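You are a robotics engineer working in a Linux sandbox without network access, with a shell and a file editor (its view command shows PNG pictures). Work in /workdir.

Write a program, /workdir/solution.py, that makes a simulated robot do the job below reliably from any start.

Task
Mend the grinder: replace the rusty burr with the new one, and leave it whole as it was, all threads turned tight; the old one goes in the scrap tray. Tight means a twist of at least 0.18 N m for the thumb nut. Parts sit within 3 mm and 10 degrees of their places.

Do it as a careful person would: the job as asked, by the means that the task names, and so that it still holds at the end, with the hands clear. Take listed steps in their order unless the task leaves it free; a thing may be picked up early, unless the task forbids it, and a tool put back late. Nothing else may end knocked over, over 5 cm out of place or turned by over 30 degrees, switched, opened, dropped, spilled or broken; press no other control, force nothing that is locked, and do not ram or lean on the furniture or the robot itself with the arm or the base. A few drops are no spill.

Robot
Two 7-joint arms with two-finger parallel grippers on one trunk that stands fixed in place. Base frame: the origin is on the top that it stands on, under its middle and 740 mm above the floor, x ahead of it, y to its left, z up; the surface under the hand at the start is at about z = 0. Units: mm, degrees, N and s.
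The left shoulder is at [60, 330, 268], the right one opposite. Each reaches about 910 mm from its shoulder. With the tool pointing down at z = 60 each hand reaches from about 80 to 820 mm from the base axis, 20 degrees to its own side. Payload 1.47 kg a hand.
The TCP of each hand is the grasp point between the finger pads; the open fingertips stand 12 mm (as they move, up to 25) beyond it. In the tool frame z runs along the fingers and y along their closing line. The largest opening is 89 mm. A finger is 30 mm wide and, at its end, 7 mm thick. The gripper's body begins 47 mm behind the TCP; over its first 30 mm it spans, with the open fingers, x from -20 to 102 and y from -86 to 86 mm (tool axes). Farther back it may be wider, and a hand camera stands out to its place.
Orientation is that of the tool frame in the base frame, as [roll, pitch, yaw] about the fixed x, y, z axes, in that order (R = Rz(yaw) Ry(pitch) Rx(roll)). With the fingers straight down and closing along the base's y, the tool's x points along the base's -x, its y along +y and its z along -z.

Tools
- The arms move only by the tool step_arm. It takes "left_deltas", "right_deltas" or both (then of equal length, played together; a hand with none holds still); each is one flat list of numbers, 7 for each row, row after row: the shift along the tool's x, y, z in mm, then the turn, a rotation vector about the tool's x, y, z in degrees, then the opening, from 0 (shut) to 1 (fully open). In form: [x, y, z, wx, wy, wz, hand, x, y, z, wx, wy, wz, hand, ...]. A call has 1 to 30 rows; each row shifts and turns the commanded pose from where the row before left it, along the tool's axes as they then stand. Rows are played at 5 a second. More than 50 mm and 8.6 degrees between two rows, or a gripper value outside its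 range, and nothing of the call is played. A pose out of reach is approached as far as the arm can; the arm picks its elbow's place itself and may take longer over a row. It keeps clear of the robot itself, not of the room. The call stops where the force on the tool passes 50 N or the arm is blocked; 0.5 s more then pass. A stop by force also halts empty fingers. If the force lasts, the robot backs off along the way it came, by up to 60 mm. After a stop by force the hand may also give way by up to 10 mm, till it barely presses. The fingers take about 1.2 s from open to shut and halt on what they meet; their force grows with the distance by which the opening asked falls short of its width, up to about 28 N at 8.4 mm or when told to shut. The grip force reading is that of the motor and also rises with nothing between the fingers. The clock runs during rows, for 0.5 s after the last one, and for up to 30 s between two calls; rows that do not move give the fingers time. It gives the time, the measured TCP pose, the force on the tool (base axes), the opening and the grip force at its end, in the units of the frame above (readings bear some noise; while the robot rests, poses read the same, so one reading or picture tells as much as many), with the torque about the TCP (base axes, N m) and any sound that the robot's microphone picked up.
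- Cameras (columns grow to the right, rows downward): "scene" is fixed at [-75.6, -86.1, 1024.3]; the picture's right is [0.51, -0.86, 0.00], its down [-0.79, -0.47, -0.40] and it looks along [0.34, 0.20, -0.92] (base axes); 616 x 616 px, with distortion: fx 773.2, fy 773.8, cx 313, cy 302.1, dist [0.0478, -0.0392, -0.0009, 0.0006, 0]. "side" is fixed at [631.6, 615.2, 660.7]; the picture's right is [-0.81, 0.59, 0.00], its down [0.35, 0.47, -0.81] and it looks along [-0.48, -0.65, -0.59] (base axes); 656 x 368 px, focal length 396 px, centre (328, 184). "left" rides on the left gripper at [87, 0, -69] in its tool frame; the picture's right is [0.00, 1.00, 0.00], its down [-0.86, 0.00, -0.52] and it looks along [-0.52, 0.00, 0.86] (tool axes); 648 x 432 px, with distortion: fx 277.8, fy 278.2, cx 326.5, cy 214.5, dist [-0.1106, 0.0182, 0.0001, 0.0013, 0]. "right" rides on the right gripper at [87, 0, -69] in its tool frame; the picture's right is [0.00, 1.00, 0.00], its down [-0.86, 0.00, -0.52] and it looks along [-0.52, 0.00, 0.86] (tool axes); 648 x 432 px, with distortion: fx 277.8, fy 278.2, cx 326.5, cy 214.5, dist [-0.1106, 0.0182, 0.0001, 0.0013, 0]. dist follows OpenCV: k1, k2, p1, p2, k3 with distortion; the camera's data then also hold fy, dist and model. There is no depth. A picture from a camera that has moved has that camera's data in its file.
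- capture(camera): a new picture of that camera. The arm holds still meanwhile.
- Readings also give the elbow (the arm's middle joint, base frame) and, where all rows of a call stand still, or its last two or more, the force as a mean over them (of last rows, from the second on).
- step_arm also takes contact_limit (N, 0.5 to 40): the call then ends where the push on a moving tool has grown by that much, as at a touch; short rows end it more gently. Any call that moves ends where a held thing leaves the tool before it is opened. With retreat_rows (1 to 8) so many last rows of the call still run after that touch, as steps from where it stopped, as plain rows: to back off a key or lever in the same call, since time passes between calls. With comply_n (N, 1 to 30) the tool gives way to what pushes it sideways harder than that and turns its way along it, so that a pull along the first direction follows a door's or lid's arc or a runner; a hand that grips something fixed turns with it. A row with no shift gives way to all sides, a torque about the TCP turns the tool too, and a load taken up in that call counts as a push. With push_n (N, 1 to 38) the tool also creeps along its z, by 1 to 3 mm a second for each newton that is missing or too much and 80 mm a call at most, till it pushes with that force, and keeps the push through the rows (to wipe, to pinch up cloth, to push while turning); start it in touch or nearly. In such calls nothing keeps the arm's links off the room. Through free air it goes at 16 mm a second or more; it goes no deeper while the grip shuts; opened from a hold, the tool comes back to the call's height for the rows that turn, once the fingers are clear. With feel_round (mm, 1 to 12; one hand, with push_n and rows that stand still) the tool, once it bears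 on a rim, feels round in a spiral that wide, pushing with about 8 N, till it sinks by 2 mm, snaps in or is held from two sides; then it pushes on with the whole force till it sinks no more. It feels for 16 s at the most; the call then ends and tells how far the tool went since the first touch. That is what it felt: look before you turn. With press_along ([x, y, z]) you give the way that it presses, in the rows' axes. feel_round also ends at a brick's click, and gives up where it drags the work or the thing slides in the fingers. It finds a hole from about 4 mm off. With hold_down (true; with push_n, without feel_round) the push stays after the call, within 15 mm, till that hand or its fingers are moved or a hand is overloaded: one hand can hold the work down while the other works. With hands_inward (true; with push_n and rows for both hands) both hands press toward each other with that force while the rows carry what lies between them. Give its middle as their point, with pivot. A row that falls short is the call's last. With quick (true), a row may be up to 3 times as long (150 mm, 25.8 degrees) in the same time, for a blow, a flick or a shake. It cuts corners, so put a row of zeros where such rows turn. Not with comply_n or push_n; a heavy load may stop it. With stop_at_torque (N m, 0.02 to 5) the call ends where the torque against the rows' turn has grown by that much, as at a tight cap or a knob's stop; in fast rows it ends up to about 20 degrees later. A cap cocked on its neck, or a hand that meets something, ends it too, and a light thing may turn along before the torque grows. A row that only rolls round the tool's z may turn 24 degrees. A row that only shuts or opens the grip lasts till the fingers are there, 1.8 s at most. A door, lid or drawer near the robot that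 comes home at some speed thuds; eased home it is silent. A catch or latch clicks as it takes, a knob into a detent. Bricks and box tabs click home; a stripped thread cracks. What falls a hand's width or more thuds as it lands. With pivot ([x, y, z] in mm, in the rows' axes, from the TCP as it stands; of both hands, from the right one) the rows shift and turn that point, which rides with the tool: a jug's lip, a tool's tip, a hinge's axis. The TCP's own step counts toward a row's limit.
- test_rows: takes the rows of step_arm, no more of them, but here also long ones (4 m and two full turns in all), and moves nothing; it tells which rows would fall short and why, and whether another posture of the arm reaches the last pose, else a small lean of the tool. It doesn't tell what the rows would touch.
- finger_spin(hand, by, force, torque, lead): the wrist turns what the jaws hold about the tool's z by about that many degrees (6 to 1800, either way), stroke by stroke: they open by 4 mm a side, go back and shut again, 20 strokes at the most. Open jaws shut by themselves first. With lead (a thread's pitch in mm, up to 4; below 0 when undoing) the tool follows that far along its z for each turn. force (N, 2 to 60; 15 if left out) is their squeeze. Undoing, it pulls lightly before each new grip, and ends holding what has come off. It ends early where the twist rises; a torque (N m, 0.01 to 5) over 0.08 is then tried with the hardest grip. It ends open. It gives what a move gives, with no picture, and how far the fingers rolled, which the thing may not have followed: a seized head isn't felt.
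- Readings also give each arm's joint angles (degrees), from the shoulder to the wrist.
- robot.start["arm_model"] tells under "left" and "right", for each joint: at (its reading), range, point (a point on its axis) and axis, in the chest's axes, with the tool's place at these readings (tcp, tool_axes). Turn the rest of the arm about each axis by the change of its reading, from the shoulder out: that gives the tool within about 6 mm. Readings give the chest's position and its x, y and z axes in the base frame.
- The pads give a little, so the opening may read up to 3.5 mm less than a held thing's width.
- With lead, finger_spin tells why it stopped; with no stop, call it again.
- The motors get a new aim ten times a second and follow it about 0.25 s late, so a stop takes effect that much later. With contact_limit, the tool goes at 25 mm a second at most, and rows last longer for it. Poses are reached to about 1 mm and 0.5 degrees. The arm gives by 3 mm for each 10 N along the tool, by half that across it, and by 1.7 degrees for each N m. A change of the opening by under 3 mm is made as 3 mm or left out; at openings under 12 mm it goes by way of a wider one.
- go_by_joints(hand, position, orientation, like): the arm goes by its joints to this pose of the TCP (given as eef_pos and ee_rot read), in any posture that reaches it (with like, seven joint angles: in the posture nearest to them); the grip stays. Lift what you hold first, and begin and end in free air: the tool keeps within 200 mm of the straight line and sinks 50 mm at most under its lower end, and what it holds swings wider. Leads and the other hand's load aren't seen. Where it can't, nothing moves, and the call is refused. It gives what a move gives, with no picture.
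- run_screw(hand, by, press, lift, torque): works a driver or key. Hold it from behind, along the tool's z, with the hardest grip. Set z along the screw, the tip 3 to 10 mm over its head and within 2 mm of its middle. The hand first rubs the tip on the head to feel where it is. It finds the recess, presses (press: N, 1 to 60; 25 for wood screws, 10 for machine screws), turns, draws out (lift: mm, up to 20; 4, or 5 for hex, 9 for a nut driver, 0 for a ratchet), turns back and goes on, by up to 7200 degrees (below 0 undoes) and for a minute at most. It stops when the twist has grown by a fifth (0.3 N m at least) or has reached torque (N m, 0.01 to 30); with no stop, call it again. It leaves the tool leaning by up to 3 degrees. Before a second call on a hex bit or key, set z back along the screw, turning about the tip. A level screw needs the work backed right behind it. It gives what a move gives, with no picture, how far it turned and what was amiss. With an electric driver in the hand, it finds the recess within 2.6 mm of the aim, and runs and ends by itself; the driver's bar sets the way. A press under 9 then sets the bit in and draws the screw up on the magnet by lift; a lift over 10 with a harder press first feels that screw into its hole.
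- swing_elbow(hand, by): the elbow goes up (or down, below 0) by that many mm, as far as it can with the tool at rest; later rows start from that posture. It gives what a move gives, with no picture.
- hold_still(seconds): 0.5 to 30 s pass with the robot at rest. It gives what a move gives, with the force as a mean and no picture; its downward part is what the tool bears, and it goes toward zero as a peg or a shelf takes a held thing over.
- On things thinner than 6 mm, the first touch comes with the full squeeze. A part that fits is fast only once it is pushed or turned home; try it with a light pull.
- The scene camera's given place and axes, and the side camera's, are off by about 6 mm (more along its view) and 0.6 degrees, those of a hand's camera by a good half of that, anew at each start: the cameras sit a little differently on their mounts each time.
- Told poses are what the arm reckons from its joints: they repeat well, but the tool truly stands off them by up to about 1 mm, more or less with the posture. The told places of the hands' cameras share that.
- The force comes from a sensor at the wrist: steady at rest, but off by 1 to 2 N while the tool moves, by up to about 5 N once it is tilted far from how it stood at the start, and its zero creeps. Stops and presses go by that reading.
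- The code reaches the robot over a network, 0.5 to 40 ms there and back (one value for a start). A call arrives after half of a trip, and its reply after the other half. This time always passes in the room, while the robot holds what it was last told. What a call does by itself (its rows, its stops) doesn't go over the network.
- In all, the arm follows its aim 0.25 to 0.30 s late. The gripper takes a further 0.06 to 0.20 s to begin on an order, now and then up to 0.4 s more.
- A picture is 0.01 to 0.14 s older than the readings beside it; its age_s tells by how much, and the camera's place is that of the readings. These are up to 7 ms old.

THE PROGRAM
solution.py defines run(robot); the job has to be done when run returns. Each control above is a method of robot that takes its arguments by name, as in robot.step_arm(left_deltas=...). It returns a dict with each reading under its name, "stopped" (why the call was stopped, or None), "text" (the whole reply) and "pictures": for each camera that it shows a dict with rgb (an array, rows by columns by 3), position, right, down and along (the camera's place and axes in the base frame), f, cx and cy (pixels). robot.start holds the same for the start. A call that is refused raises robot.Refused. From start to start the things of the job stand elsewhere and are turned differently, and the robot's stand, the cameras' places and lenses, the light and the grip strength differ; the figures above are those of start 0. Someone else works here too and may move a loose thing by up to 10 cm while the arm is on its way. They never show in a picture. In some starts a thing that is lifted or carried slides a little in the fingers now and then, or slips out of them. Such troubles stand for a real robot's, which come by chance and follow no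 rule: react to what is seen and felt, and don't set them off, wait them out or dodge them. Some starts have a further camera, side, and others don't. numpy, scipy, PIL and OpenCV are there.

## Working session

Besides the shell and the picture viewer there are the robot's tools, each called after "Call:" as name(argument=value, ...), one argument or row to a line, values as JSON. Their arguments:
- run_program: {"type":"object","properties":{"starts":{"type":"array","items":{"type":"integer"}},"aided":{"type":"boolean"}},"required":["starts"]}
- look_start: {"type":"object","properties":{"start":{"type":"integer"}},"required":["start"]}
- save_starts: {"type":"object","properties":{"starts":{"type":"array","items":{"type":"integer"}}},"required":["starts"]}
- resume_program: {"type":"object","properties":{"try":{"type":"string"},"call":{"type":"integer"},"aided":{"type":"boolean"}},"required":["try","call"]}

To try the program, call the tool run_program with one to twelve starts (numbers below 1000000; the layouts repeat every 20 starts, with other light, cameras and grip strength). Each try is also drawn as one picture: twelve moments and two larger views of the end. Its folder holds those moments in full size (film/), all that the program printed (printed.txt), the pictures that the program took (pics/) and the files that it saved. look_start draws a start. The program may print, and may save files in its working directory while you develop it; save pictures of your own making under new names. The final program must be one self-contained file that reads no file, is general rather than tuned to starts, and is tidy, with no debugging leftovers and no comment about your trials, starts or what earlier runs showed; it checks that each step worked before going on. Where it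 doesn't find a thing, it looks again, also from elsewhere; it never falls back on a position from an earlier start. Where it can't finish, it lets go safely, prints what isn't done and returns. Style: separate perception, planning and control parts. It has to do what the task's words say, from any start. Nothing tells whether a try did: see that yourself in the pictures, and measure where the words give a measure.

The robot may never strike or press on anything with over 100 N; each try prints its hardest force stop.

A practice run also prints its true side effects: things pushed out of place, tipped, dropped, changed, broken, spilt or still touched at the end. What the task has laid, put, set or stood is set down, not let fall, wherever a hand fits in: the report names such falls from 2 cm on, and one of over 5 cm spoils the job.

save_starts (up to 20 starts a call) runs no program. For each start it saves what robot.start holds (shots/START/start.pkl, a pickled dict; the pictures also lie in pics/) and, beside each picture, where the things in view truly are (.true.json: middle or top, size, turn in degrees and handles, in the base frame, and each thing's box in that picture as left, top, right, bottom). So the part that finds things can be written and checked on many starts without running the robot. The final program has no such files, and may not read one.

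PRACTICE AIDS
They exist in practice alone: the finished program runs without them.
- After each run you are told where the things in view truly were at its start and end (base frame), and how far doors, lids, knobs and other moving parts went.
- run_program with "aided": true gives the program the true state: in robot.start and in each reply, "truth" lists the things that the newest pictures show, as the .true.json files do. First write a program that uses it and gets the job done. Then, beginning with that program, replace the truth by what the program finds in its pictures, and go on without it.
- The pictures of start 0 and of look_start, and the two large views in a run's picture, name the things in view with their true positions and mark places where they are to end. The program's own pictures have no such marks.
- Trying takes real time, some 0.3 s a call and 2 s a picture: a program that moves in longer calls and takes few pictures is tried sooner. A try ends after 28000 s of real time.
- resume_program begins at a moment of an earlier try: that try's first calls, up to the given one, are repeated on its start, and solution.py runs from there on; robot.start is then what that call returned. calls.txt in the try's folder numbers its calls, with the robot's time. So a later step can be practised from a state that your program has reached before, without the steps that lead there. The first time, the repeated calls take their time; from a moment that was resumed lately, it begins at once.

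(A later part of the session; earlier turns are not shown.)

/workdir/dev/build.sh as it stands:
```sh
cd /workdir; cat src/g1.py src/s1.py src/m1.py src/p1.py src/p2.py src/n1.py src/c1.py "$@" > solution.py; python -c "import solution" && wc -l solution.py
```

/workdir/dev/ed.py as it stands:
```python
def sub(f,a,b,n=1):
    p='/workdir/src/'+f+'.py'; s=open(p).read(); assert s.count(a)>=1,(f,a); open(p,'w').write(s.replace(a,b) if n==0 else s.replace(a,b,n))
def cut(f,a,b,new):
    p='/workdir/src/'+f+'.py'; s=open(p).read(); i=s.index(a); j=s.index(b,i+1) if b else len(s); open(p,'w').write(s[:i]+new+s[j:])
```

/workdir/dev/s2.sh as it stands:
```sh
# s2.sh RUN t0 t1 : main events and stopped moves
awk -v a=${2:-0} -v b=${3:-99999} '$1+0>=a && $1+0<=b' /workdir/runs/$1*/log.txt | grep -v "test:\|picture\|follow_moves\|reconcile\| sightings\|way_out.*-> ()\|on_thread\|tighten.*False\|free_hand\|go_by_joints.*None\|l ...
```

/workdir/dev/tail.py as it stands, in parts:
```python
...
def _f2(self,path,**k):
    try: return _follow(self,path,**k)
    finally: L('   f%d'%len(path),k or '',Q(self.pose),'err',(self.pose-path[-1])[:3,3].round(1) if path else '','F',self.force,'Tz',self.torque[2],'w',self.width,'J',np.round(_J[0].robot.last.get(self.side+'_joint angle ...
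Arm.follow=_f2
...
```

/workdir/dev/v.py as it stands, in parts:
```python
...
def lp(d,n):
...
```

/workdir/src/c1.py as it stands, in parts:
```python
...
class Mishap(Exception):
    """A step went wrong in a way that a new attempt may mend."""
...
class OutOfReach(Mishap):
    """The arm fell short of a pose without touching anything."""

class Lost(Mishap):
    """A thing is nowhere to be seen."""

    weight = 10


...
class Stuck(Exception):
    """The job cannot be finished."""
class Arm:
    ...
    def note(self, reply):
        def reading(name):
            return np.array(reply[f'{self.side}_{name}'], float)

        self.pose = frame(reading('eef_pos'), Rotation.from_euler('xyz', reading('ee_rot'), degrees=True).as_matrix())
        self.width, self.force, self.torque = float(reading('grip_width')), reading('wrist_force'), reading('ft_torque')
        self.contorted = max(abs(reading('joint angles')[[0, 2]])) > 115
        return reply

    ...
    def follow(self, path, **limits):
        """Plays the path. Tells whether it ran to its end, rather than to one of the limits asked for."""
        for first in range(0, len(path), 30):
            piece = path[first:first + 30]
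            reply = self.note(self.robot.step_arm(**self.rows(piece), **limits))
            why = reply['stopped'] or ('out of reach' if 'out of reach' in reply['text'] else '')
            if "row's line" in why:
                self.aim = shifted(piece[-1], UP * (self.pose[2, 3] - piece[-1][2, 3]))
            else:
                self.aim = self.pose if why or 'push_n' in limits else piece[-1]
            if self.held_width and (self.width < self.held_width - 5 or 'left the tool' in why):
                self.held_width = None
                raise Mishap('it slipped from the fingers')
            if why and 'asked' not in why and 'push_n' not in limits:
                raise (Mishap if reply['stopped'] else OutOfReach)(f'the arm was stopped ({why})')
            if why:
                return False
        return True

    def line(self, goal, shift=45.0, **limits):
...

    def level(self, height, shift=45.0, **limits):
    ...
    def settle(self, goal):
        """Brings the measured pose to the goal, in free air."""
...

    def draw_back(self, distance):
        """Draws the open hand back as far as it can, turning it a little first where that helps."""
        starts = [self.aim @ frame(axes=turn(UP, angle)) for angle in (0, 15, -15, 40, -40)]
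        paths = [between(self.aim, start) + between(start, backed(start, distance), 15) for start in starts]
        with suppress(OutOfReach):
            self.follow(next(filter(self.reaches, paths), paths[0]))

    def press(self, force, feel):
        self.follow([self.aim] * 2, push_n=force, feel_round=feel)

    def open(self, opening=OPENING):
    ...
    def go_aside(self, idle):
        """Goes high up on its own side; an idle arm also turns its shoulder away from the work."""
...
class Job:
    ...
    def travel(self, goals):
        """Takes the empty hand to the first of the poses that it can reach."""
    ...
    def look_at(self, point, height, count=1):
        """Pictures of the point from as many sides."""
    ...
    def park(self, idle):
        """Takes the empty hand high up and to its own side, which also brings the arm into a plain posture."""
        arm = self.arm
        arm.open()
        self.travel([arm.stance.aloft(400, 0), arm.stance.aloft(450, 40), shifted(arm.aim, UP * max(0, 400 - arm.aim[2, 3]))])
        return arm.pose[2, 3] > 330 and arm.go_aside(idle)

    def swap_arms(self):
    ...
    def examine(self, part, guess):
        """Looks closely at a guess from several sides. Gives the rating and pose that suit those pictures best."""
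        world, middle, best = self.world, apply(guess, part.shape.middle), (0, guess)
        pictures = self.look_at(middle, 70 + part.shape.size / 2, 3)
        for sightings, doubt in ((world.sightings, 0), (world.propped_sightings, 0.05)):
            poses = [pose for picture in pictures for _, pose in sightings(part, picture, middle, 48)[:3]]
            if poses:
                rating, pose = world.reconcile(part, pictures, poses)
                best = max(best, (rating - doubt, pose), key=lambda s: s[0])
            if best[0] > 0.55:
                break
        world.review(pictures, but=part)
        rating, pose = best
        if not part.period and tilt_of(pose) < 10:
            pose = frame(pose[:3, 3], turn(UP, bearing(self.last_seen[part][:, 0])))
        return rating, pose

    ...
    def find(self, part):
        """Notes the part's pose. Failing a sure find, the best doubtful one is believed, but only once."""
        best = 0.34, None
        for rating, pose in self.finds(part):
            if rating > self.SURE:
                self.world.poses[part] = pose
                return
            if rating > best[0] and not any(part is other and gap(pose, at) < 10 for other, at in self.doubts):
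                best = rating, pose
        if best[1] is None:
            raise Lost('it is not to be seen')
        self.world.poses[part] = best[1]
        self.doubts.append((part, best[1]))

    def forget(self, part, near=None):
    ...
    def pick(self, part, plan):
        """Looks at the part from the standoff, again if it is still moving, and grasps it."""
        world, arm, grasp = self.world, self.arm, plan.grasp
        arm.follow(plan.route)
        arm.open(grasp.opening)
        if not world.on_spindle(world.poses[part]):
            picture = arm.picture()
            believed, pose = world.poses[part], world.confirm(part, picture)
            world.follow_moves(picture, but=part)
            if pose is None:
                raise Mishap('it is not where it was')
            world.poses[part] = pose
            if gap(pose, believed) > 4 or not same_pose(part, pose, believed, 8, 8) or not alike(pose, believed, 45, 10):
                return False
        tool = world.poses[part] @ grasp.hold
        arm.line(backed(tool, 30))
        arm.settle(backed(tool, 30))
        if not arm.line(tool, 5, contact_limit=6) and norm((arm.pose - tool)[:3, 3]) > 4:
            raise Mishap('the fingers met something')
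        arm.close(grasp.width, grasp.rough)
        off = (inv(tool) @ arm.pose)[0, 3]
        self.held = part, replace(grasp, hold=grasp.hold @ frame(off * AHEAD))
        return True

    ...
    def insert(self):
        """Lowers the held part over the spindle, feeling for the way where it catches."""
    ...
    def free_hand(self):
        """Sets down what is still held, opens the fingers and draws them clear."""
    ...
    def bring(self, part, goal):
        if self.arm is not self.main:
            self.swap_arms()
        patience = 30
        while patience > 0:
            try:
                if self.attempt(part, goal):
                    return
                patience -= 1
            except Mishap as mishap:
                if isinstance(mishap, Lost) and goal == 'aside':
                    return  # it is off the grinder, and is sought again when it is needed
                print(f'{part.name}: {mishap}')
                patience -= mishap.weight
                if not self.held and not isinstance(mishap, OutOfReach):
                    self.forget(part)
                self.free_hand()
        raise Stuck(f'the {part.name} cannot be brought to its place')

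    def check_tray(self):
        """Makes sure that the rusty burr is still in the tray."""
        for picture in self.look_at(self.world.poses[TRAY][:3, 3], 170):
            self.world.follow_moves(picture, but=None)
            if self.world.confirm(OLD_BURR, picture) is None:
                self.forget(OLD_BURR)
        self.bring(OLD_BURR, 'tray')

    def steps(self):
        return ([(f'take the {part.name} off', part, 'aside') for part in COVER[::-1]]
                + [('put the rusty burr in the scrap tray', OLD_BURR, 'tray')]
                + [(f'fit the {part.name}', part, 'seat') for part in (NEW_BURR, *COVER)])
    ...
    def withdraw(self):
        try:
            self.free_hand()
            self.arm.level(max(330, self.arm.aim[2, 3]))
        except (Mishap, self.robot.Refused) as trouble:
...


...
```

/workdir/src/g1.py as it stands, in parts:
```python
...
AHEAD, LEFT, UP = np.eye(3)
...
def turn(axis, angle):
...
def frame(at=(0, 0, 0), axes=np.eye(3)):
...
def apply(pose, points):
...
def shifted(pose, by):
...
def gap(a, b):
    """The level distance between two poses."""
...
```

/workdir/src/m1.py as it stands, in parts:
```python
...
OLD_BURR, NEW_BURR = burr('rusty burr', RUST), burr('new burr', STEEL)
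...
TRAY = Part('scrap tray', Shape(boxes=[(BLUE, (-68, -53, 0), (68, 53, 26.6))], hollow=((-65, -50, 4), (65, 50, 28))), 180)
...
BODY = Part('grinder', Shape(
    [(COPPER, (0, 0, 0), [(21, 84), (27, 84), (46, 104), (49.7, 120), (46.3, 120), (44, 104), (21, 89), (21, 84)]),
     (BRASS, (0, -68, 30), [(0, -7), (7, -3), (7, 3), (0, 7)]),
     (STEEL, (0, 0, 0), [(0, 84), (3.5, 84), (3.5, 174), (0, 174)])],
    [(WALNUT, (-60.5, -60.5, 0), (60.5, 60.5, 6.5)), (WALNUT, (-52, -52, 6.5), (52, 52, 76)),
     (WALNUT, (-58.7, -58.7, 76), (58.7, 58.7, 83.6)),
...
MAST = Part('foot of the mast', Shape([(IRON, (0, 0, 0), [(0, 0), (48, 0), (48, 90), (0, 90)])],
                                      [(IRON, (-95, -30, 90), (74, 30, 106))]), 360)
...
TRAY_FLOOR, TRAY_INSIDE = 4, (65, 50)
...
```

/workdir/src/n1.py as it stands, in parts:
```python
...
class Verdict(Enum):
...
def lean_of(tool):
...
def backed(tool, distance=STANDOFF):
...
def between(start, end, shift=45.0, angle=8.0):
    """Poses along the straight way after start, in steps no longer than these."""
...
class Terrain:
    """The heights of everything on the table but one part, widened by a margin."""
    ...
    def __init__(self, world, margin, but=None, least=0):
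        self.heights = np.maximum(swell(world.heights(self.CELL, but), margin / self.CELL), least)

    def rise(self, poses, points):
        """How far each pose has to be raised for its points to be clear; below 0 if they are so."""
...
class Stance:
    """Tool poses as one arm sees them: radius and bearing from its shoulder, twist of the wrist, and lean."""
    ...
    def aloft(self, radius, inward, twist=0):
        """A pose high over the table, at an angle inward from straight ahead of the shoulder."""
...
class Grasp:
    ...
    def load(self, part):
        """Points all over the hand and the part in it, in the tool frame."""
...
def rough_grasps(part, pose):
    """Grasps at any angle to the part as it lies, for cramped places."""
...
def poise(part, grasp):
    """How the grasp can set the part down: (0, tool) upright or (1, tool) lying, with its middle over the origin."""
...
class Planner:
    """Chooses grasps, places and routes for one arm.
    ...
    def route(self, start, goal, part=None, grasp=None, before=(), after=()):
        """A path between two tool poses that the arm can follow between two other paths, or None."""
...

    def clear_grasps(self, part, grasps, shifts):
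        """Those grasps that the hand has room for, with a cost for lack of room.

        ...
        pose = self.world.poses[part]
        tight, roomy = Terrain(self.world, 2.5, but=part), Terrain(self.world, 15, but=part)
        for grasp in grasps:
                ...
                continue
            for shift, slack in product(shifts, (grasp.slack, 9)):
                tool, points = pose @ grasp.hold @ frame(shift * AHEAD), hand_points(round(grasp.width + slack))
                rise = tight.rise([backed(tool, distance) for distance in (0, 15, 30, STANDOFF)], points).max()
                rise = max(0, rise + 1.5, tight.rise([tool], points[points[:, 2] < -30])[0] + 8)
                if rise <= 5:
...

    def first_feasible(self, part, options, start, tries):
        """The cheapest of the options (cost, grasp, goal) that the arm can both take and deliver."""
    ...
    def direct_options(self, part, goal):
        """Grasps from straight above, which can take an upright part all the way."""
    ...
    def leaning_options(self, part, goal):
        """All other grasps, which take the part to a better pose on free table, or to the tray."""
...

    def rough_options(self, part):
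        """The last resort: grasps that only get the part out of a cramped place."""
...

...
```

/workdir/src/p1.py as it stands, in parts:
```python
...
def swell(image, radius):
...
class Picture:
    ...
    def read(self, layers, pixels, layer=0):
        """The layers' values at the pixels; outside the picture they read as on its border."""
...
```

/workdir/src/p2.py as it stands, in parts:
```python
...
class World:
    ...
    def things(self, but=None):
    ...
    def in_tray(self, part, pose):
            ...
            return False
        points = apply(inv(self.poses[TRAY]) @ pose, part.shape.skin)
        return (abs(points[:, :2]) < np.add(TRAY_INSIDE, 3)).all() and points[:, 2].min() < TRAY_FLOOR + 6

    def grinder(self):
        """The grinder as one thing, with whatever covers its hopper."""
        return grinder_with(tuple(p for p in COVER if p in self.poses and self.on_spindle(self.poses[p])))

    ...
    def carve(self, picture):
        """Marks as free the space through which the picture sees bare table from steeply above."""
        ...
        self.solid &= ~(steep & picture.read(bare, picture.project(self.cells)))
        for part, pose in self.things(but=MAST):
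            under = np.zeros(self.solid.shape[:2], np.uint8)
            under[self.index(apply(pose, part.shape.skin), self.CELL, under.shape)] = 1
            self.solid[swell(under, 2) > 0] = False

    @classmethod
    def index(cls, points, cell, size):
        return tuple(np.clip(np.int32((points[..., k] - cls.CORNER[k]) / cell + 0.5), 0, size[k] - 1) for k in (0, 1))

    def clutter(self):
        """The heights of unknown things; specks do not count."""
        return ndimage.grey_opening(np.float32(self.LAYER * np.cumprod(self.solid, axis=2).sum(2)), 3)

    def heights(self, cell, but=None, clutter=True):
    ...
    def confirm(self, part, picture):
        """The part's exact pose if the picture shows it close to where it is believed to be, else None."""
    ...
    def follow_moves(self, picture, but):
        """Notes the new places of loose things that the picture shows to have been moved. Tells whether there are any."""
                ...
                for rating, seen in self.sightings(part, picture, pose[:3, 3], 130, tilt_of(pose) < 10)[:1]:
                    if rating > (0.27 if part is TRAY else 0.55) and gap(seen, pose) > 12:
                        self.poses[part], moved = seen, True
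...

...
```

```bash
cd /workdir; python - <<'E'
exec(open('/workdir/dev/ed.py').read())
# perception
cut('p2',"        points = apply(inv(self.poses[TRAY]) @ pose, part.shape.skin)\n","\n    def grinder(self)",'''        within = inv(self.poses[TRAY]) @ pose
        inside = (abs(apply(within, part.shape.middle)[:2]) < np.subtract(TRAY_INSIDE, 4)).all()
        return inside and apply(within, part.shape.skin)[:, 2].min() < TRAY_FLOOR + 8
''')
cut('p2',"        for part, pose in self.things(but=MAST):\n            under","    @classmethod",'''        for part, pose in self.things(but=MAST):
            self.locate(part, pose)

    def locate(self, part, pose):
        """Notes the part's pose, and that it accounts for what stands on the table there."""
        self.poses[part] = pose
        under = np.zeros(self.solid.shape[:2], np.uint8)
        under[self.index(apply(pose, part.shape.skin), self.CELL, under.shape)] = 1
        self.solid[swell(under, 2) > 0] = False

''')
sub('p2','(0.27 if part is TRAY else 0.55)','(0.38 if part is TRAY else 0.55)')
# planning
sub('n1','''        self.heights = np.maximum(swell(world.heights(self.CELL, but), margin / self.CELL), least)
''','''        heights = np.maximum(world.heights(self.CELL, but), least)
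        self.heights = swell(heights, margin / self.CELL) if margin else heights
''')
sub('n1','def clear_grasps(self, part, grasps, shifts):','def clear_grasps(self, part, grasps, shifts, margin=2.5):')
sub('n1','tight, roomy = Terrain(self.world, 2.5, but=part)','tight, roomy = Terrain(self.world, margin, but=part)')
sub('n1','product(shifts, (grasp.slack, 9))','product(shifts, (grasp.slack, 9) if margin else (9, 5))')
sub('n1','rise = max(0, rise + 1.5, tight.rise([tool], points[points[:, 2] < -30])[0] + 8)','rise = max(0, rise + 0.6 * margin, tight.rise([tool], points[points[:, 2] < -30])[0] + 8)')
cut('n1','    def rough_options(self, part):',None,'''    def rough_options(self, part, margin):
        """The last resort: grasps that only get the part out of a cramped place."""
        pose = self.world.poses[part]
        for cost, grasp in self.clear_grasps(part, rough_grasps(part, pose), (0, 6, -6), margin):
            if poise(part, grasp):
                yield cost + 2 * grasp.width + lean_of(pose @ grasp.hold), grasp, 'aside'

    def plan(self, part, goal, start):
        return (self.first_feasible(part, self.direct_options(part, goal), start, 8)
                or self.first_feasible(part, self.leaning_options(part, goal), start, 40)
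                or self.first_feasible(part, self.rough_options(part, 2.5), start, 20)
                or self.first_feasible(part, self.rough_options(part, 0), start, 20))
''')
# control
sub('c1','''class Lost(Mishap):''','''class Collision(Mishap):
    """The arm ran into something."""

    weight = 10


class Lost(Mishap):''')
sub('c1','''        self.contorted = max(abs(reading('joint angles')[[0, 2]])) > 115
''','''        swivel, _, upper_arm, _, _, wrist, _ = reading('joint angles')
        self.contorted = max(abs(swivel), abs(upper_arm)) > 115 or wrist < 30
''')
sub('c1','''            if "row's line" in why:
''','''            if "row's line" in why and gap(self.aim, piece[-1]) < 1.5:
''')
sub('c1','''                raise (Mishap if reply['stopped'] else OutOfReach)(f'the arm was stopped ({why})')
''','''                raise Collision('the arm ran into something') if reply['stopped'] else OutOfReach('the arm fell short')
''')
cut('c1','    def draw_back(self, distance):','    def press(','''    def draw_back(self, distance, direction=None):
        """Draws the open hand back, or in that direction, as far as it can; it turns first where that helps."""
        by = distance * (-self.aim[:3, 2] if direction is None else direction)
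        starts = [self.aim @ frame(axes=turn(UP, angle)) for angle in (0, 15, -15, 40, -40)]
        paths = [between(self.aim, start) + between(start, shifted(start, by), 15) for start in starts]
        with suppress(OutOfReach):
            self.follow(next(filter(self.reaches, paths), paths[0]))

    def rise_to(self, height):
        if self.aim[2, 3] < height:
            self.draw_back(height - self.aim[2, 3], UP)

''')
sub('c1','''        self.travel([arm.stance.aloft(400, 0), arm.stance.aloft(450, 40), shifted(arm.aim, UP * max(0, 400 - arm.aim[2, 3]))])
        return arm.pose[2, 3] > 330 and arm.go_aside(idle)
''','''        if not self.travel([arm.stance.aloft(400, 0), arm.stance.aloft(450, 40)]):
            arm.rise_to(400)
        return arm.pose[2, 3] > 320 and arm.go_aside(idle)
''')
sub('c1','''        pictures = self.look_at(middle, 70 + part.shape.size / 2, 3)
''','''        pictures = self.look_at(middle, 70 + part.shape.size / 2, 3)
        for picture in pictures:
            world.carve(picture)
''')
sub('c1','''                self.world.poses[part] = pose
                return
''','''                self.world.locate(part, pose)
                return
''')
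sub('c1','        self.world.poses[part] = best[1]\n','        self.world.locate(part, best[1])\n')
sub('c1','''        arm.follow(plan.route)
        arm.open(grasp.opening)
''','''        arm.follow(plan.route[:-2])
        if not arm.follow(plan.route[-2:], contact_limit=12):
            raise Mishap('the hand met something')
        arm.open(grasp.opening)
''')
sub('c1','''        arm.line(backed(tool, 30))
        arm.settle(backed(tool, 30))
''','''        if not arm.line(backed(tool, 30), contact_limit=10):
            raise Mishap('the hand met something')
        arm.settle(backed(tool, 30))
''')
sub('c1','''                self.free_hand()
        raise Stuck(f'the {part.name} cannot''','''                self.free_hand()
                if isinstance(mishap, OutOfReach):
                    with suppress(Mishap):
                        self.park(idle=False)
        raise Stuck(f'the {part.name} cannot''')
cut('c1','''            self.world.follow_moves(picture, but=None)
''',"        self.bring(OLD_BURR, 'tray')",'''            self.world.follow_moves(picture, but=None)
            for part in (TRAY, OLD_BURR):
                pose = self.world.confirm(part, picture)
                if pose is None:
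                    self.forget(part)
                else:
                    self.world.poses[part] = pose
''')
sub('c1','self.arm.level(max(330, self.arm.aim[2, 3]))','self.arm.rise_to(330)')
E
sed -i "s/_joint angles',\[0\]))\[:3\]/_joint angles',[0])).astype(int)/" dev/tail.py; cat dev/t20.py; bash dev/build.sh dev/tail.py; cat > /tmp/a.py <<'E'
import sys; sys.path.insert(0,'/workdir/dev')
from v import *
d='/workdir/runs/037_start103'
p,w=lp(d,58); q=pickle.load(open('/tmp/q103.pkl','rb')); part=OLD_BURR
st=Stance((60,-330)); rng=np.random.default_rng(0); B=w.poses[BODY]
for k in range(12):
    w.poses[part]=shifted(B@frame(axes=turn(UP,30*k))@inv(B)@q,rng.normal(0,.8,3)); t=time.time()
    pl=Planner(w,st,lambda p:Verdict.FREE,st,[]).plan(part,'tray',st.aloft(400,0))
    print(k,pl and (pl.goal,pl.grasp.width,pl.grasp.slack,round(lean_of(w.poses[part]@pl.grasp.hold)),apply(pl.grasp.hold,17.5*UP).round()),'%.1f'%(time.time()-t))
E
python /tmp/a.py
```

```text
import sys; sys.path.insert(0,'/workdir/dev')
from v import *
from scipy.spatial import cKDTree
st=Stance((60,-330)); rng=np.random.default_rng(int(sys.argv[1])); res={}; ims=[]
for r,n in (('033_start118',20),('033_start100',20),('033_start104',25),('033_start107',25),('035_start202',19)):
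    p,w0=lp('/workdir/runs/'+r,n)
    for k in range(int(sys.argv[2])):
        p,w=lp('/workdir/runs/'+r,n)
        part=[NUT,CRANK,LID,NEW_BURR,NEW_BURR,OLD_BURR][k%6]; w.poses.pop(part,None)
        tree=cKDTree(np.vstack([apply(at,t.shape.skin[:60000]) for t,at in w.things()]))
        rests=((0,0),)+part.rests; rest=rests[rng.integers(len(rests))] if part.period!=90 else rests[1]
        pose=frame(axes=turn(UP,rng.uniform(0,360)))@resting_poses(part,[rest])[0]
        free=lambda q: tree.query(apply(q,part.shape.skin[:500]),distance_upper_bound=2)[0].min()>1.5
        pl=w.places(w.poses[BODY][:3,3],230,7)
        for _ in range(500):
            c=pl[rng.integers(len(pl))]; q=shifted(pose,c); d=heading(rng.uniform(0,360))
            if c[0]<120 or gap(q,w.poses[BODY])<90 or w.heights(5)[World.index(c,5,(180,290))]>0 or not free(q): continue
            for s in range(30):
                if not free(shifted(q,2*d)): break
                q=shifted(q,2*d)
            else: continue
            break
        w.poses[part]=q
        plan=Planner(w,st,lambda path:Verdict.FREE,st,[]).plan(part,'tray' if part is OLD_BURR and TRAY in w.poses else 'aside',st.aloft(430,30))
        key=(part.name.split()[-1],rest); res.setdefault(key,[]).append((plan is not None,bool(plan and plan.grasp.rough)))
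        if plan is None:
            h=w.heights(1.0) if 0 else w.heights(2.5); i,j=World.index(apply(q,part.shape.middle),2.5,h.shape)
            im=cv2.applyColorMap(np.uint8(np.clip(h/200,0,1)**.5*255),cv2.COLORMAP_TURBO)[...,::-1].copy(); im[h==0]=255
            im=cv2.resize(np.pad(im,((40,40),(40,40),(0,0)))[i:i+80,j:j+80][::-1,::-1],(200,200),interpolation=cv2.INTER_NEAREST); cv2.putText(im,'%s %s'%key,(2,12),0,.4,(0,0,0),1); ims.append(im)
for k,v in sorted(res.items()): print(k,np.sum(v,0),len(v))
if ims: sheet(ims[:24],6,'/tmp/v.png')
1951 solution.py
0 ('aside', 29, 9, 0, array([-4., -1., 22.])) 2.5
1 ('aside', 29, 9, 0, array([-4., -1., 22.])) 2.3
2 ('aside', 29, 5, 0, array([ 0., -1., 22.])) 2.3
3 ('aside', 34, 9, 0, array([-5., -4., 21.])) 2.4
4 ('aside', 32, 9, 15, array([-2., -3., 12.])) 2.4
5 ('aside', 29, 9, 0, array([-5., -1., 22.])) 2.4
6 ('aside', 29, 9, 0, array([-5., -1., 22.])) 2.3
7 ('aside', 29, 9, 0, array([-4., -1., 22.])) 2.1
8 ('aside', 32, 9, 0, array([-5., -3., 12.])) 2.2
9 ('aside', 29, 9, 0, array([-4., -1., 22.])) 2.4
10 ('aside', 29, 9, 0, array([-5., -1., 22.])) 2.3
11 ('aside', 29, 9, 0, array([-4., -1., 22.])) 2.4
```

```bash
cd /workdir; sed -i 's/or wrist < 30/or wrist < 15/' src/c1.py; bash dev/build.sh dev/tail.py dev/drop.py
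```

```text
1978 solution.py
```

Call:
run_program(
  starts=[100,101,103,118,147,202],
  aided=true,
)

```text
start 100: the program ran to its end; ended at 919 s after 2841 calls; force stops 0; side effects: wm burr was dropped, not set down; wm crank was dropped, not set down; wm nut was dropped, not set down; picture: runs/039_start100/film.png
truly, at the start (base frame, mm): new burr middle [150.0, -14.0, 28.0], turned 39.0 degrees; hopper lid middle [270.0, 120.0, 132.0], turned -90.0 degrees; grinder crank middle [270.0, 79.0, 170.0], turned -90.0 degrees; thumb nut middle [270.0, 120.0, 174.0], turned -90.0 degrees; scrap tray top [251.0, -123.0, 4.0], turned 88.0 degrees; grinder leaflet middle [534.0, 61.0, 133.0], turned -101.0 degrees; grounds drawer middle [255.0, 120.0, 24.0], slid to 0.0 (shut 0.0, open 60.0); scrap tray middle [251.0, -123.0, 14.0], turned 88.0 degrees
truly, at the end (base frame, mm): new burr middle [270.0, 120.0, 94.0], turned -91.0 degrees; hopper lid middle [269.0, 120.0, 132.0], turned -135.0 degrees; grinder crank middle [263.0, 20.0, 12.0], turned 174.0 degrees; thumb nut middle [127.0, 131.0, 14.0], turned 160.0 degrees; rusty burr middle [251.0, -124.0, 32.0], turned -123.0 degrees; scrap tray top [249.0, -127.0, 4.0], turned 87.0 degrees; porch pitcher middle [660.0, -412.0, 69.0], turned -90.0 degrees
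truly, parts that move: grounds drawer slides from 0 (shut) to 60 (open) mm: 0 at the start, 0 to 0 on the way, 0 at the end
thumb nut: dropped on purpose
crank: dropped on purpose
new burr: dropped on purpose
new burr: dropped on purpose
lid: it is not where it was
lid: dropped on purpose
lid: it did not stay where it was set down
crank: it is not where it was
crank: it is not to be seen
crank: it is not to be seen
crank: it is not to be seen
Stopped: the crank cannot be brought to its place. Not done: fit the crank; fit the thumb nut.
t 919 real 1658 cpu 222 pics 85 tests 2426

start 101: the program ran to its end; ended at 784 s after 658 calls; force stops 0; side effects: none; picture: runs/039_start101/film.png
truly, at the start (base frame, mm): new burr middle [200.0, -36.0, 28.0], turned 90.0 degrees; hopper lid middle [170.0, 120.0, 132.0], turned -90.0 degrees; grinder crank middle [170.0, 79.0, 170.0], turned -90.0 degrees; thumb nut middle [170.0, 120.0, 174.0], turned -90.0 degrees; scrap tray top [220.0, -190.0, 4.0], turned -90.0 degrees; grinder leaflet middle [488.0, 35.0, 133.0], turned -100.0 degrees; grounds drawer middle [155.0, 120.0, 24.0], slid to 0.0 (shut 0.0, open 60.0)
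truly, at the end (base frame, mm): new burr middle [170.0, 120.0, 94.0], turned 90.0 degrees; hopper lid middle [170.0, 121.0, 132.0], turned 134.0 degrees; grinder crank middle [168.0, 80.0, 170.0], turned -93.0 degrees; thumb nut middle [170.0, 120.0, 174.0], turned -129.0 degrees; rusty burr middle [221.0, -188.0, 32.0], turned -120.0 degrees; scrap tray top [220.0, -191.0, 4.0], turned -90.0 degrees; scrap tray middle [220.0, -191.0, 14.0], turned -90.0 degrees; grinder leaflet middle [490.0, 35.0, 133.0], turned -100.0 degrees; grounds drawer middle [155.0, 120.0, 24.0], slid to 0.0 (shut 0.0, open 60.0); clay dish middle [560.0, 650.0, 19.0], turned -90.0 degrees
truly, parts that move: grounds drawer slides from 0 (shut) to 60 (open) mm: 0 at the start, 0 to 0 on the way, 0 at the end
lid: dropped on purpose
lid: the fingers closed to 0 mm instead of 11
lid: it did not stay where it was set down
crank: dropped on purpose
crank: dropped on purpose
Done: the new burr is in, the thumb nut is tight and the rusty burr is in the scrap tray.
t 784 real 1003 cpu 90 pics 51 tests 256

start 103: the program ran to its end; ended at 689 s after 502 calls; force stops 0; side effects: none; picture: runs/039_start103/film.png
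truly, at the start (base frame, mm): new burr middle [345.0, -3.0, 28.0], turned 38.0 degrees; hopper lid middle [270.0, 120.0, 132.0], turned -90.0 degrees; grinder crank middle [270.0, 79.0, 170.0], turned -90.0 degrees; thumb nut middle [270.0, 120.0, 174.0], turned -90.0 degrees; scrap tray top [209.0, -38.0, 4.0], turned 20.0 degrees; grounds drawer middle [255.0, 120.0, 24.0], slid to 0.0 (shut 0.0, open 60.0); grinder leaflet middle [612.0, 162.0, 133.0], turned -87.0 degrees
truly, at the end (base frame, mm): new burr middle [270.0, 120.0, 94.0], turned 90.0 degrees; hopper lid middle [270.0, 121.0, 132.0], turned -90.0 degrees; grinder crank middle [268.0, 80.0, 170.0], turned -93.0 degrees; thumb nut middle [270.0, 120.0, 174.0], turned -50.0 degrees; rusty burr middle [211.0, -35.0, 32.0], turned -42.0 degrees; scrap tray top [209.0, -38.0, 4.0], turned 20.0 degrees; scrap tray middle [209.0, -38.0, 14.0], turned 20.0 degrees; grounds drawer middle [255.0, 120.0, 24.0], slid to 0.0 (shut 0.0, open 60.0)
truly, parts that move: grounds drawer slides from 0 (shut) to 60 (open) mm: 0 at the start, 0 to 0 on the way, 0 at the end
crank: dropped on purpose
rusty burr: dropped on purpose
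new burr: dropped on purpose
crank: dropped on purpose
Done: the new burr is in, the thumb nut is tight and the rusty burr is in the scrap tray.
t 689 real 924 cpu 92 pics 48 tests 141

start 118: the program ran to its end; ended at 1293 s after 939 calls; force stops 0; side effects: wm burr old was dropped, not set down; wm nut was dropped, not set down; wm burr was dropped, not set down; picture: runs/039_start118/film.png
truly, at the start (base frame, mm): new burr middle [174.0, -20.0, 28.0], turned -84.0 degrees; hopper lid middle [220.0, 120.0, 132.0], turned -90.0 degrees; grinder crank middle [220.0, 79.0, 170.0], turned -90.0 degrees; thumb nut middle [220.0, 120.0, 174.0], turned -90.0 degrees; scrap tray top [323.0, -83.0, 4.0], turned 63.0 degrees; scrap tray middle [323.0, -83.0, 14.0], turned 63.0 degrees; grinder leaflet middle [572.0, 70.0, 133.0], turned -87.0 degrees; grounds drawer middle [205.0, 120.0, 24.0], slid to 0.0 (shut 0.0, open 60.0)
truly, at the end (base frame, mm): new burr middle [220.0, 120.0, 94.0], turned 91.0 degrees; hopper lid middle [220.0, 120.0, 132.0], turned 90.0 degrees; grinder crank middle [218.0, 80.0, 170.0], turned -93.0 degrees; thumb nut middle [220.0, 120.0, 174.0], turned -117.0 degrees; rusty burr middle [327.0, -128.0, 17.0], turned -59.0 degrees; scrap tray top [322.0, -83.0, 4.0], turned 63.0 degrees; scrap tray middle [322.0, -83.0, 14.0], turned 63.0 degrees; grinder leaflet middle [572.0, 70.0, 133.0], turned -87.0 degrees; grounds drawer middle [205.0, 120.0, 24.0], slid to 0.0 (shut 0.0, open 60.0)
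truly, parts that move: grounds drawer slides from 0 (shut) to 60 (open) mm: 0 at the start, 0 to 0 on the way, 0 at the end
thumb nut: dropped on purpose
crank: dropped on purpose
rusty burr: dropped on purpose
new burr: dropped on purpose
new burr: dropped on purpose
new burr: the fingers met something
lid: dropped on purpose
crank: dropped on purpose
crank: it did not stay where it was set down
crank: the fingers met something
crank: it slipped from the fingers
crank: it slipped from the fingers
crank: it slipped from the fingers
thumb nut: dropped on purpose
thumb nut: it slipped from the fingers
Done: the new burr is in, the thumb nut is tight and the rusty burr is in the scrap tray.
t 1293 real 1673 cpu 254 pics 123 tests 300

start 147: the program ran to its end; ended at 1094 s after 821 calls; force stops 0; side effects: wm crank was dropped, not set down; wm burr old was dropped, not set down; wm nut was dropped, not set down; picture: runs/039_start147/film.png
truly, at the start (base frame, mm): new burr middle [342.0, -24.0, 28.0], turned -63.0 degrees; hopper lid middle [270.0, 70.0, 132.0], turned -90.0 degrees; grinder crank middle [270.0, 29.0, 170.0], turned -90.0 degrees; thumb nut middle [270.0, 70.0, 174.0], turned -90.0 degrees; scrap tray top [320.0, -240.0, 4.0], turned -90.0 degrees; grinder leaflet middle [541.0, 113.0, 133.0], turned -100.0 degrees; grounds drawer middle [255.0, 70.0, 24.0], slid to 0.0 (shut 0.0, open 60.0)
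truly, at the end (base frame, mm): new burr middle [271.0, 70.0, 94.0], turned 0.0 degrees; hopper lid middle [269.0, 70.0, 132.0], turned 146.0 degrees; grinder crank middle [268.0, 30.0, 170.0], turned -94.0 degrees; thumb nut middle [270.0, 70.0, 174.0], turned 39.0 degrees; rusty burr middle [321.0, -257.0, 17.0], turned -163.0 degrees; scrap tray top [322.0, -245.0, 4.0], turned -89.0 degrees; scrap tray middle [322.0, -245.0, 14.0], turned -89.0 degrees; grounds drawer middle [255.0, 70.0, 24.0], slid to 0.0 (shut 0.0, open 60.0)
truly, parts that move: grounds drawer slides from 0 (shut) to 60 (open) mm: 0 at the start, 0 to 0 on the way, 0 at the end
thumb nut: dropped on purpose
crank: dropped on purpose
rusty burr: dropped on purpose
lid: dropped on purpose
lid: it is not where it was
lid: it is not where it was
lid: it did not stay where it was set down
lid: dropped on purpose
lid: it did not stay where it was set down
thumb nut: dropped on purpose
Done: the new burr is in, the thumb nut is tight and the rusty burr is in the scrap tray.
t 1094 real 1404 cpu 177 pics 109 tests 256

start 202: the program ran to its end; ended at 1937 s after 1559 calls; force stops 2, the hardest at 50 N; side effects: none; picture: runs/039_start202/film.png
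truly, at the start (base frame, mm): new burr middle [87.0, 222.0, 28.0], turned 141.0 degrees; hopper lid middle [220.0, 270.0, 132.0], turned -90.0 degrees; grinder crank middle [220.0, 229.0, 170.0], turned -90.0 degrees; thumb nut middle [220.0, 270.0, 174.0], turned -90.0 degrees; scrap tray top [270.0, -40.0, 4.0], turned -90.0 degrees; grinder leaflet middle [576.0, 212.0, 133.0], turned -98.0 degrees; scrap tray middle [270.0, -40.0, 14.0], turned -90.0 degrees; grounds drawer middle [205.0, 270.0, 24.0], slid to 0.0 (shut 0.0, open 60.0)
truly, at the end (base frame, mm): new burr middle [220.0, 270.0, 94.0], turned 180.0 degrees; hopper lid middle [220.0, 271.0, 132.0], turned -105.0 degrees; grinder crank middle [219.0, 230.0, 170.0], turned -92.0 degrees; thumb nut middle [220.0, 270.0, 174.0], turned -24.0 degrees; rusty burr middle [270.0, -27.0, 17.0], turned -150.0 degrees; scrap tray top [270.0, -41.0, 4.0], turned -90.0 degrees; scrap tray middle [270.0, -41.0, 14.0], turned -90.0 degrees; grounds drawer middle [205.0, 270.0, 24.0], slid to 0.0 (shut 0.0, open 60.0)
truly, parts that move: grounds drawer slides from 0 (shut) to 60 (open) mm: 0 at the start, 0 to 0 on the way, 0 at the end
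thumb nut: dropped on purpose
lid: dropped on purpose
rusty burr: dropped on purpose
rusty burr: dropped on purpose
rusty burr: it slipped from the fingers
rusty burr: it slipped from the fingers
new burr: dropped on purpose
new burr: the fingers met something
new burr: the arm ran into something
new burr: it slipped from the fingers
new burr: the fingers met something
lid: dropped on purpose
Done: the new burr is in, the thumb nut is tight and the rusty burr is in the scrap tray.
t 1937 real 2579 cpu 540 pics 176 tests 766
```

```bash
cd /workdir; bash dev/s2.sh 039_start100 130 9999 | grep -i "crank\|RAISED" | head -50
```

```text
 172 lower aside RAISED Mishap('dropped on purpose')
 186 plan crank aside [126 130 105 y-18 t180] -> Plan(aside hold[0 0 27 y0 l0] w22+17 n18)
 200 pick crank Plan(aside hold[0 0 27 y0 l0] w22+17 n18) -> True
 206 DROPPED crank aside 3 of 21
 206 lower aside RAISED Mishap('dropped on purpose')
 234 examine crank [330 36 0 y-171 t0] -> (0.59 [340 38 15 y-171 t163])
 264 confirm crank pic19 [340 38 15 y-171 t163] -> None 0.04 
 308 insert RAISED Mishap('dropped on purpose')
 370 lower aside RAISED Mishap('dropped on purpose')
 648 pick lid Plan(seat hold[0 0 46 y-90 l0] w25+17 n14) RAISED Mishap('it is not where it was')
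 684 insert RAISED Mishap('dropped on purpose')
 814 plan crank seat [269 119 250 y90 t180] -> Plan(aside hold[87 -7 9 y135 l128] w25+17 n13)
 823 confirm crank pic79 [340 38 15 y-171 t163] -> None 0.09 
 823 pick crank Plan(aside hold[87 -7 9 y135 l128] w25+17 n13) RAISED Mishap('it is not where it was')
 835 examine crank [307 30 11 y174 t87] -> (0 [307 30 11 y174 t87])
 835 examine crank [269 119 105 y-90 t0] -> (0 [269 119 105 y-90 t0])
 835 find crank RAISED Lost('it is not to be seen')
 865 examine crank [307 31 12 y174 t87] -> (0 [307 31 12 y174 t87])
 865 examine crank [269 119 105 y-90 t0] -> (0 [269 119 105 y-90 t0])
 865 find crank RAISED Lost('it is not to be seen')
 893 examine crank [307 30 12 y174 t87] -> (0 [307 30 12 y174 t87])
 893 examine crank [269 119 105 y-90 t0] -> (0 [269 119 105 y-90 t0])
 893 find crank RAISED Lost('it is not to be seen')
```

```bash
cd /workdir; awk '$1+0>=812 && $1+0<=837' runs/039_start100/log.txt | cut -c1-250 | awk '/test:/{n++; if(n>8 && n%60) next} {print}' | head -50
```

```text
 813.8    f8  [269.1 119.1 250.8 y-90 l0] err [-0.1 -0.1  0.6] F [ 0.   0.4 -0.4] Tz -0.02 w 42.4 J [ 27   5  39 108  -4  68 -22]  
 814.5    f1  [269.1 119.2 250.4 y-90 l0] err [-0.1  0.   0.2] F [-0.2  0.4 -0.3] Tz -0.02 w 42.4 J [ 27   5  39 108  -4  68 -22]  
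 814.5 picture 78
 814.5 sighting_on_spindle lid pic78 -> (0.66 [268.8 119.7 114.2 y-90 t0]) cpu0.5
 814.5 insert -> None cpu0.6
 814.5       test: right hand would fall short: row 17, 18 (row 17: the arm is stretched; short by 11.0 mm and 2.0 degrees; no clear posture reaches the last pose from here; it 
 814.5 plan crank seat [269.2 119.2 250.2 y90 t180] -> Plan(aside hold[87.7 -7.6 9.5 y135 l128] w25+17 n13) cpu1.5
 819.6    f11  [243.9 -10.2 139.7 y-132 l42] err [-0.3 -0.6  0.1] F [ 0.2  1.2 -0.5] Tz -0.04 w 42.4 J [111 -27 -38 173  54 -24 -36]  
 823.1    f2 {'contact_limit': 12} [243.1 -10.2 66.6 y-132 l42] err [-1.1 -0.6  0.8] F [ 0.1  0.9 -0.5] Tz -0.04 w 42.4 J [ 168  -25 -108  175   18  -47  -16]  
 823.8    f1  [242.8 -10.3 66.6 y-132 l42] err [-1.4 -0.7  0.8] F [-0.1  0.9 -0.4] Tz -0.05 w 42.4 J [ 168  -25 -108  175   18  -47  -16]  
 823.8 picture 79
 823.8 confirm crank pic79 [340.7 38.5 15.9 y-171 t163] -> None 0.09 
 823.8 confirm thumb nut pic79 [124.2 121.4 12.7 y-109 t91] -> [125.3 121.0 12.3 y-108 t90] 0.66 true-seen [-1.6  0.7  1.8] yaw 160.0 tilt 90
 823.8 follow_moves pic79 -> False cpu0.1
 823.8 pick crank Plan(aside hold[87.7 -7.6 9.5 y135 l128] w25+17 n13) RAISED Mishap('it is not where it was')
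 826.5    f5  [231.5 -37.6 99.9 y-132 l42] err [-0.7 -0.8  0.3] F [ 0.2  0.8 -0.4] Tz -0.03 w 42.4 J [150 -58 -79 175  56 -61 -58]  
 827.2    f1  [231.6 -37.4 99.9 y-132 l42] err [-0.6 -0.6  0.3] F [ 0.   0.9 -0.5] Tz -0.05 w 42.4 J [150 -58 -79 175  56 -60 -58]  
 827.2 free_hand -> None cpu0.0
 827.2       test: right hand would fall short: row 9, 10 (row 9: joint 1 at its end (1 is at the shoulder); short by 11.0 mm and 4.0 degrees; another posture of the arm reach
 827.2       test: right hand would fall short: row 12, 13, 14 (row 12: joint 1 at its end (1 is at the shoulder); short by 32.0 mm and 2.0 degrees; another posture of the arm reach
 827.2       test: right hand would fall short: row 13, 14 (row 13: joint 1 at its end (1 is at the shoulder); short by 0.0 mm and 7.0 degrees; another posture of the arm reache
 827.2       test: right hand would fall short: row 10, 13, 14 (row 10: joint 1 at its end (1 is at the shoulder); short by 10.0 mm and 3.0 degrees; another posture of the arm reach
 827.2       test: right hand would fall short: row 7, 8, 9, 10 (row 7: joint 1 at its end (1 is at the shoulder); short by 10.0 mm and 4.0 degrees; another posture of the arm reach
 827.2       test: right hand would fall short: row 8, 10, 11 (row 8: joint 1 at its end (1 is at the shoulder); short by 30.0 mm and 2.0 degrees; another posture of the arm reach
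 827.2       test: right hand would fall short: row 11, 12, 13, 14 (row 11: joint 1 at its end (1 is at the shoulder); short by 0.0 mm and 7.0 degrees; another posture of the arm reache
 827.2       test: right hand would fall short: row 17, 18, 19, 20, 21 (row 17: joint 1 at its end (1 is at the shoulder); short by 2.0 mm and 4.0 degrees; another posture of the arm reache
 827.2       test: right hand would fall short: row 9, 10, 11, 12, 13, 14, 15 (row 9: joint 1 at its end (1 is at the shoulder); short by 26.0 mm and 1.0 degrees; another posture of the arm reach
 835.6    f19  [429.8 -395.5 402.6 y170 l1] err [-4.4  0.5  2.6] F [-0.1  0.6 -0.3] Tz -0.02 w 42.4 J [ 155  -13 -160   72  175  -95 -176]  
 835.6 picture 80
 835.6 sightings crank pic80 [340.7  38.5   0. ] 600 -> ((0.48 [307.0 30.8 11.9 y174 t87]) (0.38 [308.2 26.4 18.8 y-178 t150]) (0.38 [308.7 20.6 18.6 y-164 t148])) cpu3.3
 835.6       test: right hand would fall short: row 3, 7, 9, 11, 12, 13, 17 (row 3: joint 5, 6, 7 at its end (1 is at the shoulder); short by 24.0 mm and 4.0 degrees; another posture of the arm
 835.6       test:  would fall short: row 8, 9, 10, 11, 12, 13, 14, 15, 16, 17 (row 8: joint 1 at its end (1 is at the shoulder); short by 20.0 mm and 3.0 degrees; another posture of the arm reach
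 835.6       test: right hand would fall short: row 3, 7, 9, 11, 12, 13 (row 3: joint 5, 6, 7 at its end (1 is at the shoulder); short by 24.0 mm and 4.0 degrees; another posture of the arm
 835.6       test: right hand would fall short: row 16, 17 (row 16: joint 1 at its end (1 is at the shoulder); short by 23.0 mm and 3.0 degrees; another posture of the arm reach
 835.6       test: ort: row 2, 3, 4, 5, 6, 7, 8, 9, 10, 11, 12, 13, 14, 15, 16 (row 2: joint 5, 6, 7 at its end (1 is at the shoulder); short by 48.0 mm and 7.0 degrees; another posture of the arm
 835.6 examine crank [307.0 30.8 11.9 y174 t87] -> (0 [307.0 30.8 11.9 y174 t87]) cpu3.3
 835.6 picture 81
 835.6 sightings crank pic81 [340.7  38.5   0. ] 600 -> ((0.67 [303.9 36.5 11.6 y175 t89]) (0.47 [304.0 30.0 17.2 y178 t148]) (0.38 [301.9 30.7 -0.0 y-179 t0])) cpu5.8
 835.6       test: right hand would fall short: row 14, 15, 16, 17 (row 14: joint 1, 6 at its end (1 is at the shoulder); short by 40.0 mm and 5.0 degrees; another posture of the arm re
 835.6       test: 3, 4, 5, 6, 7, 8, 9, 10, 11, 12, 13, 14, 15, 16, 17, 18, 19 (row 1: joint 5, 6, 7 at its end (1 is at the shoulder); short by 35.0 mm and 5.0 degrees; another posture of the arm
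 835.6       test: t hand would fall short: row 14, 15, 16, 17, 24, 25, 26, 27 (row 14: joint 1, 6 at its end (1 is at the shoulder); short by 40.0 mm and 5.0 degrees; another posture of the arm re
 835.6       test: ld fall short: row 1, 3, 5, 7, 8, 9, 10, 11, 12, 13, 14, 18 (row 1: joint 5, 6, 7 at its end (1 is at the shoulder); short by 11.0 mm and 2.0 degrees; another posture of the arm
 835.6       test: uld fall short: row 7, 8, 9, 10, 11, 12, 13, 14, 15, 16, 17 (row 7: joint 1, 6 at its end (1 is at the shoulder); short by 38.0 mm and 5.0 degrees; another posture of the arm re
 835.6 examine crank [269.2 119.5 105.0 y-90 t0] -> (0 [269.2 119.5 105.0 y-90 t0]) cpu3.4
 835.6 find crank RAISED Lost('it is not to be seen')
```

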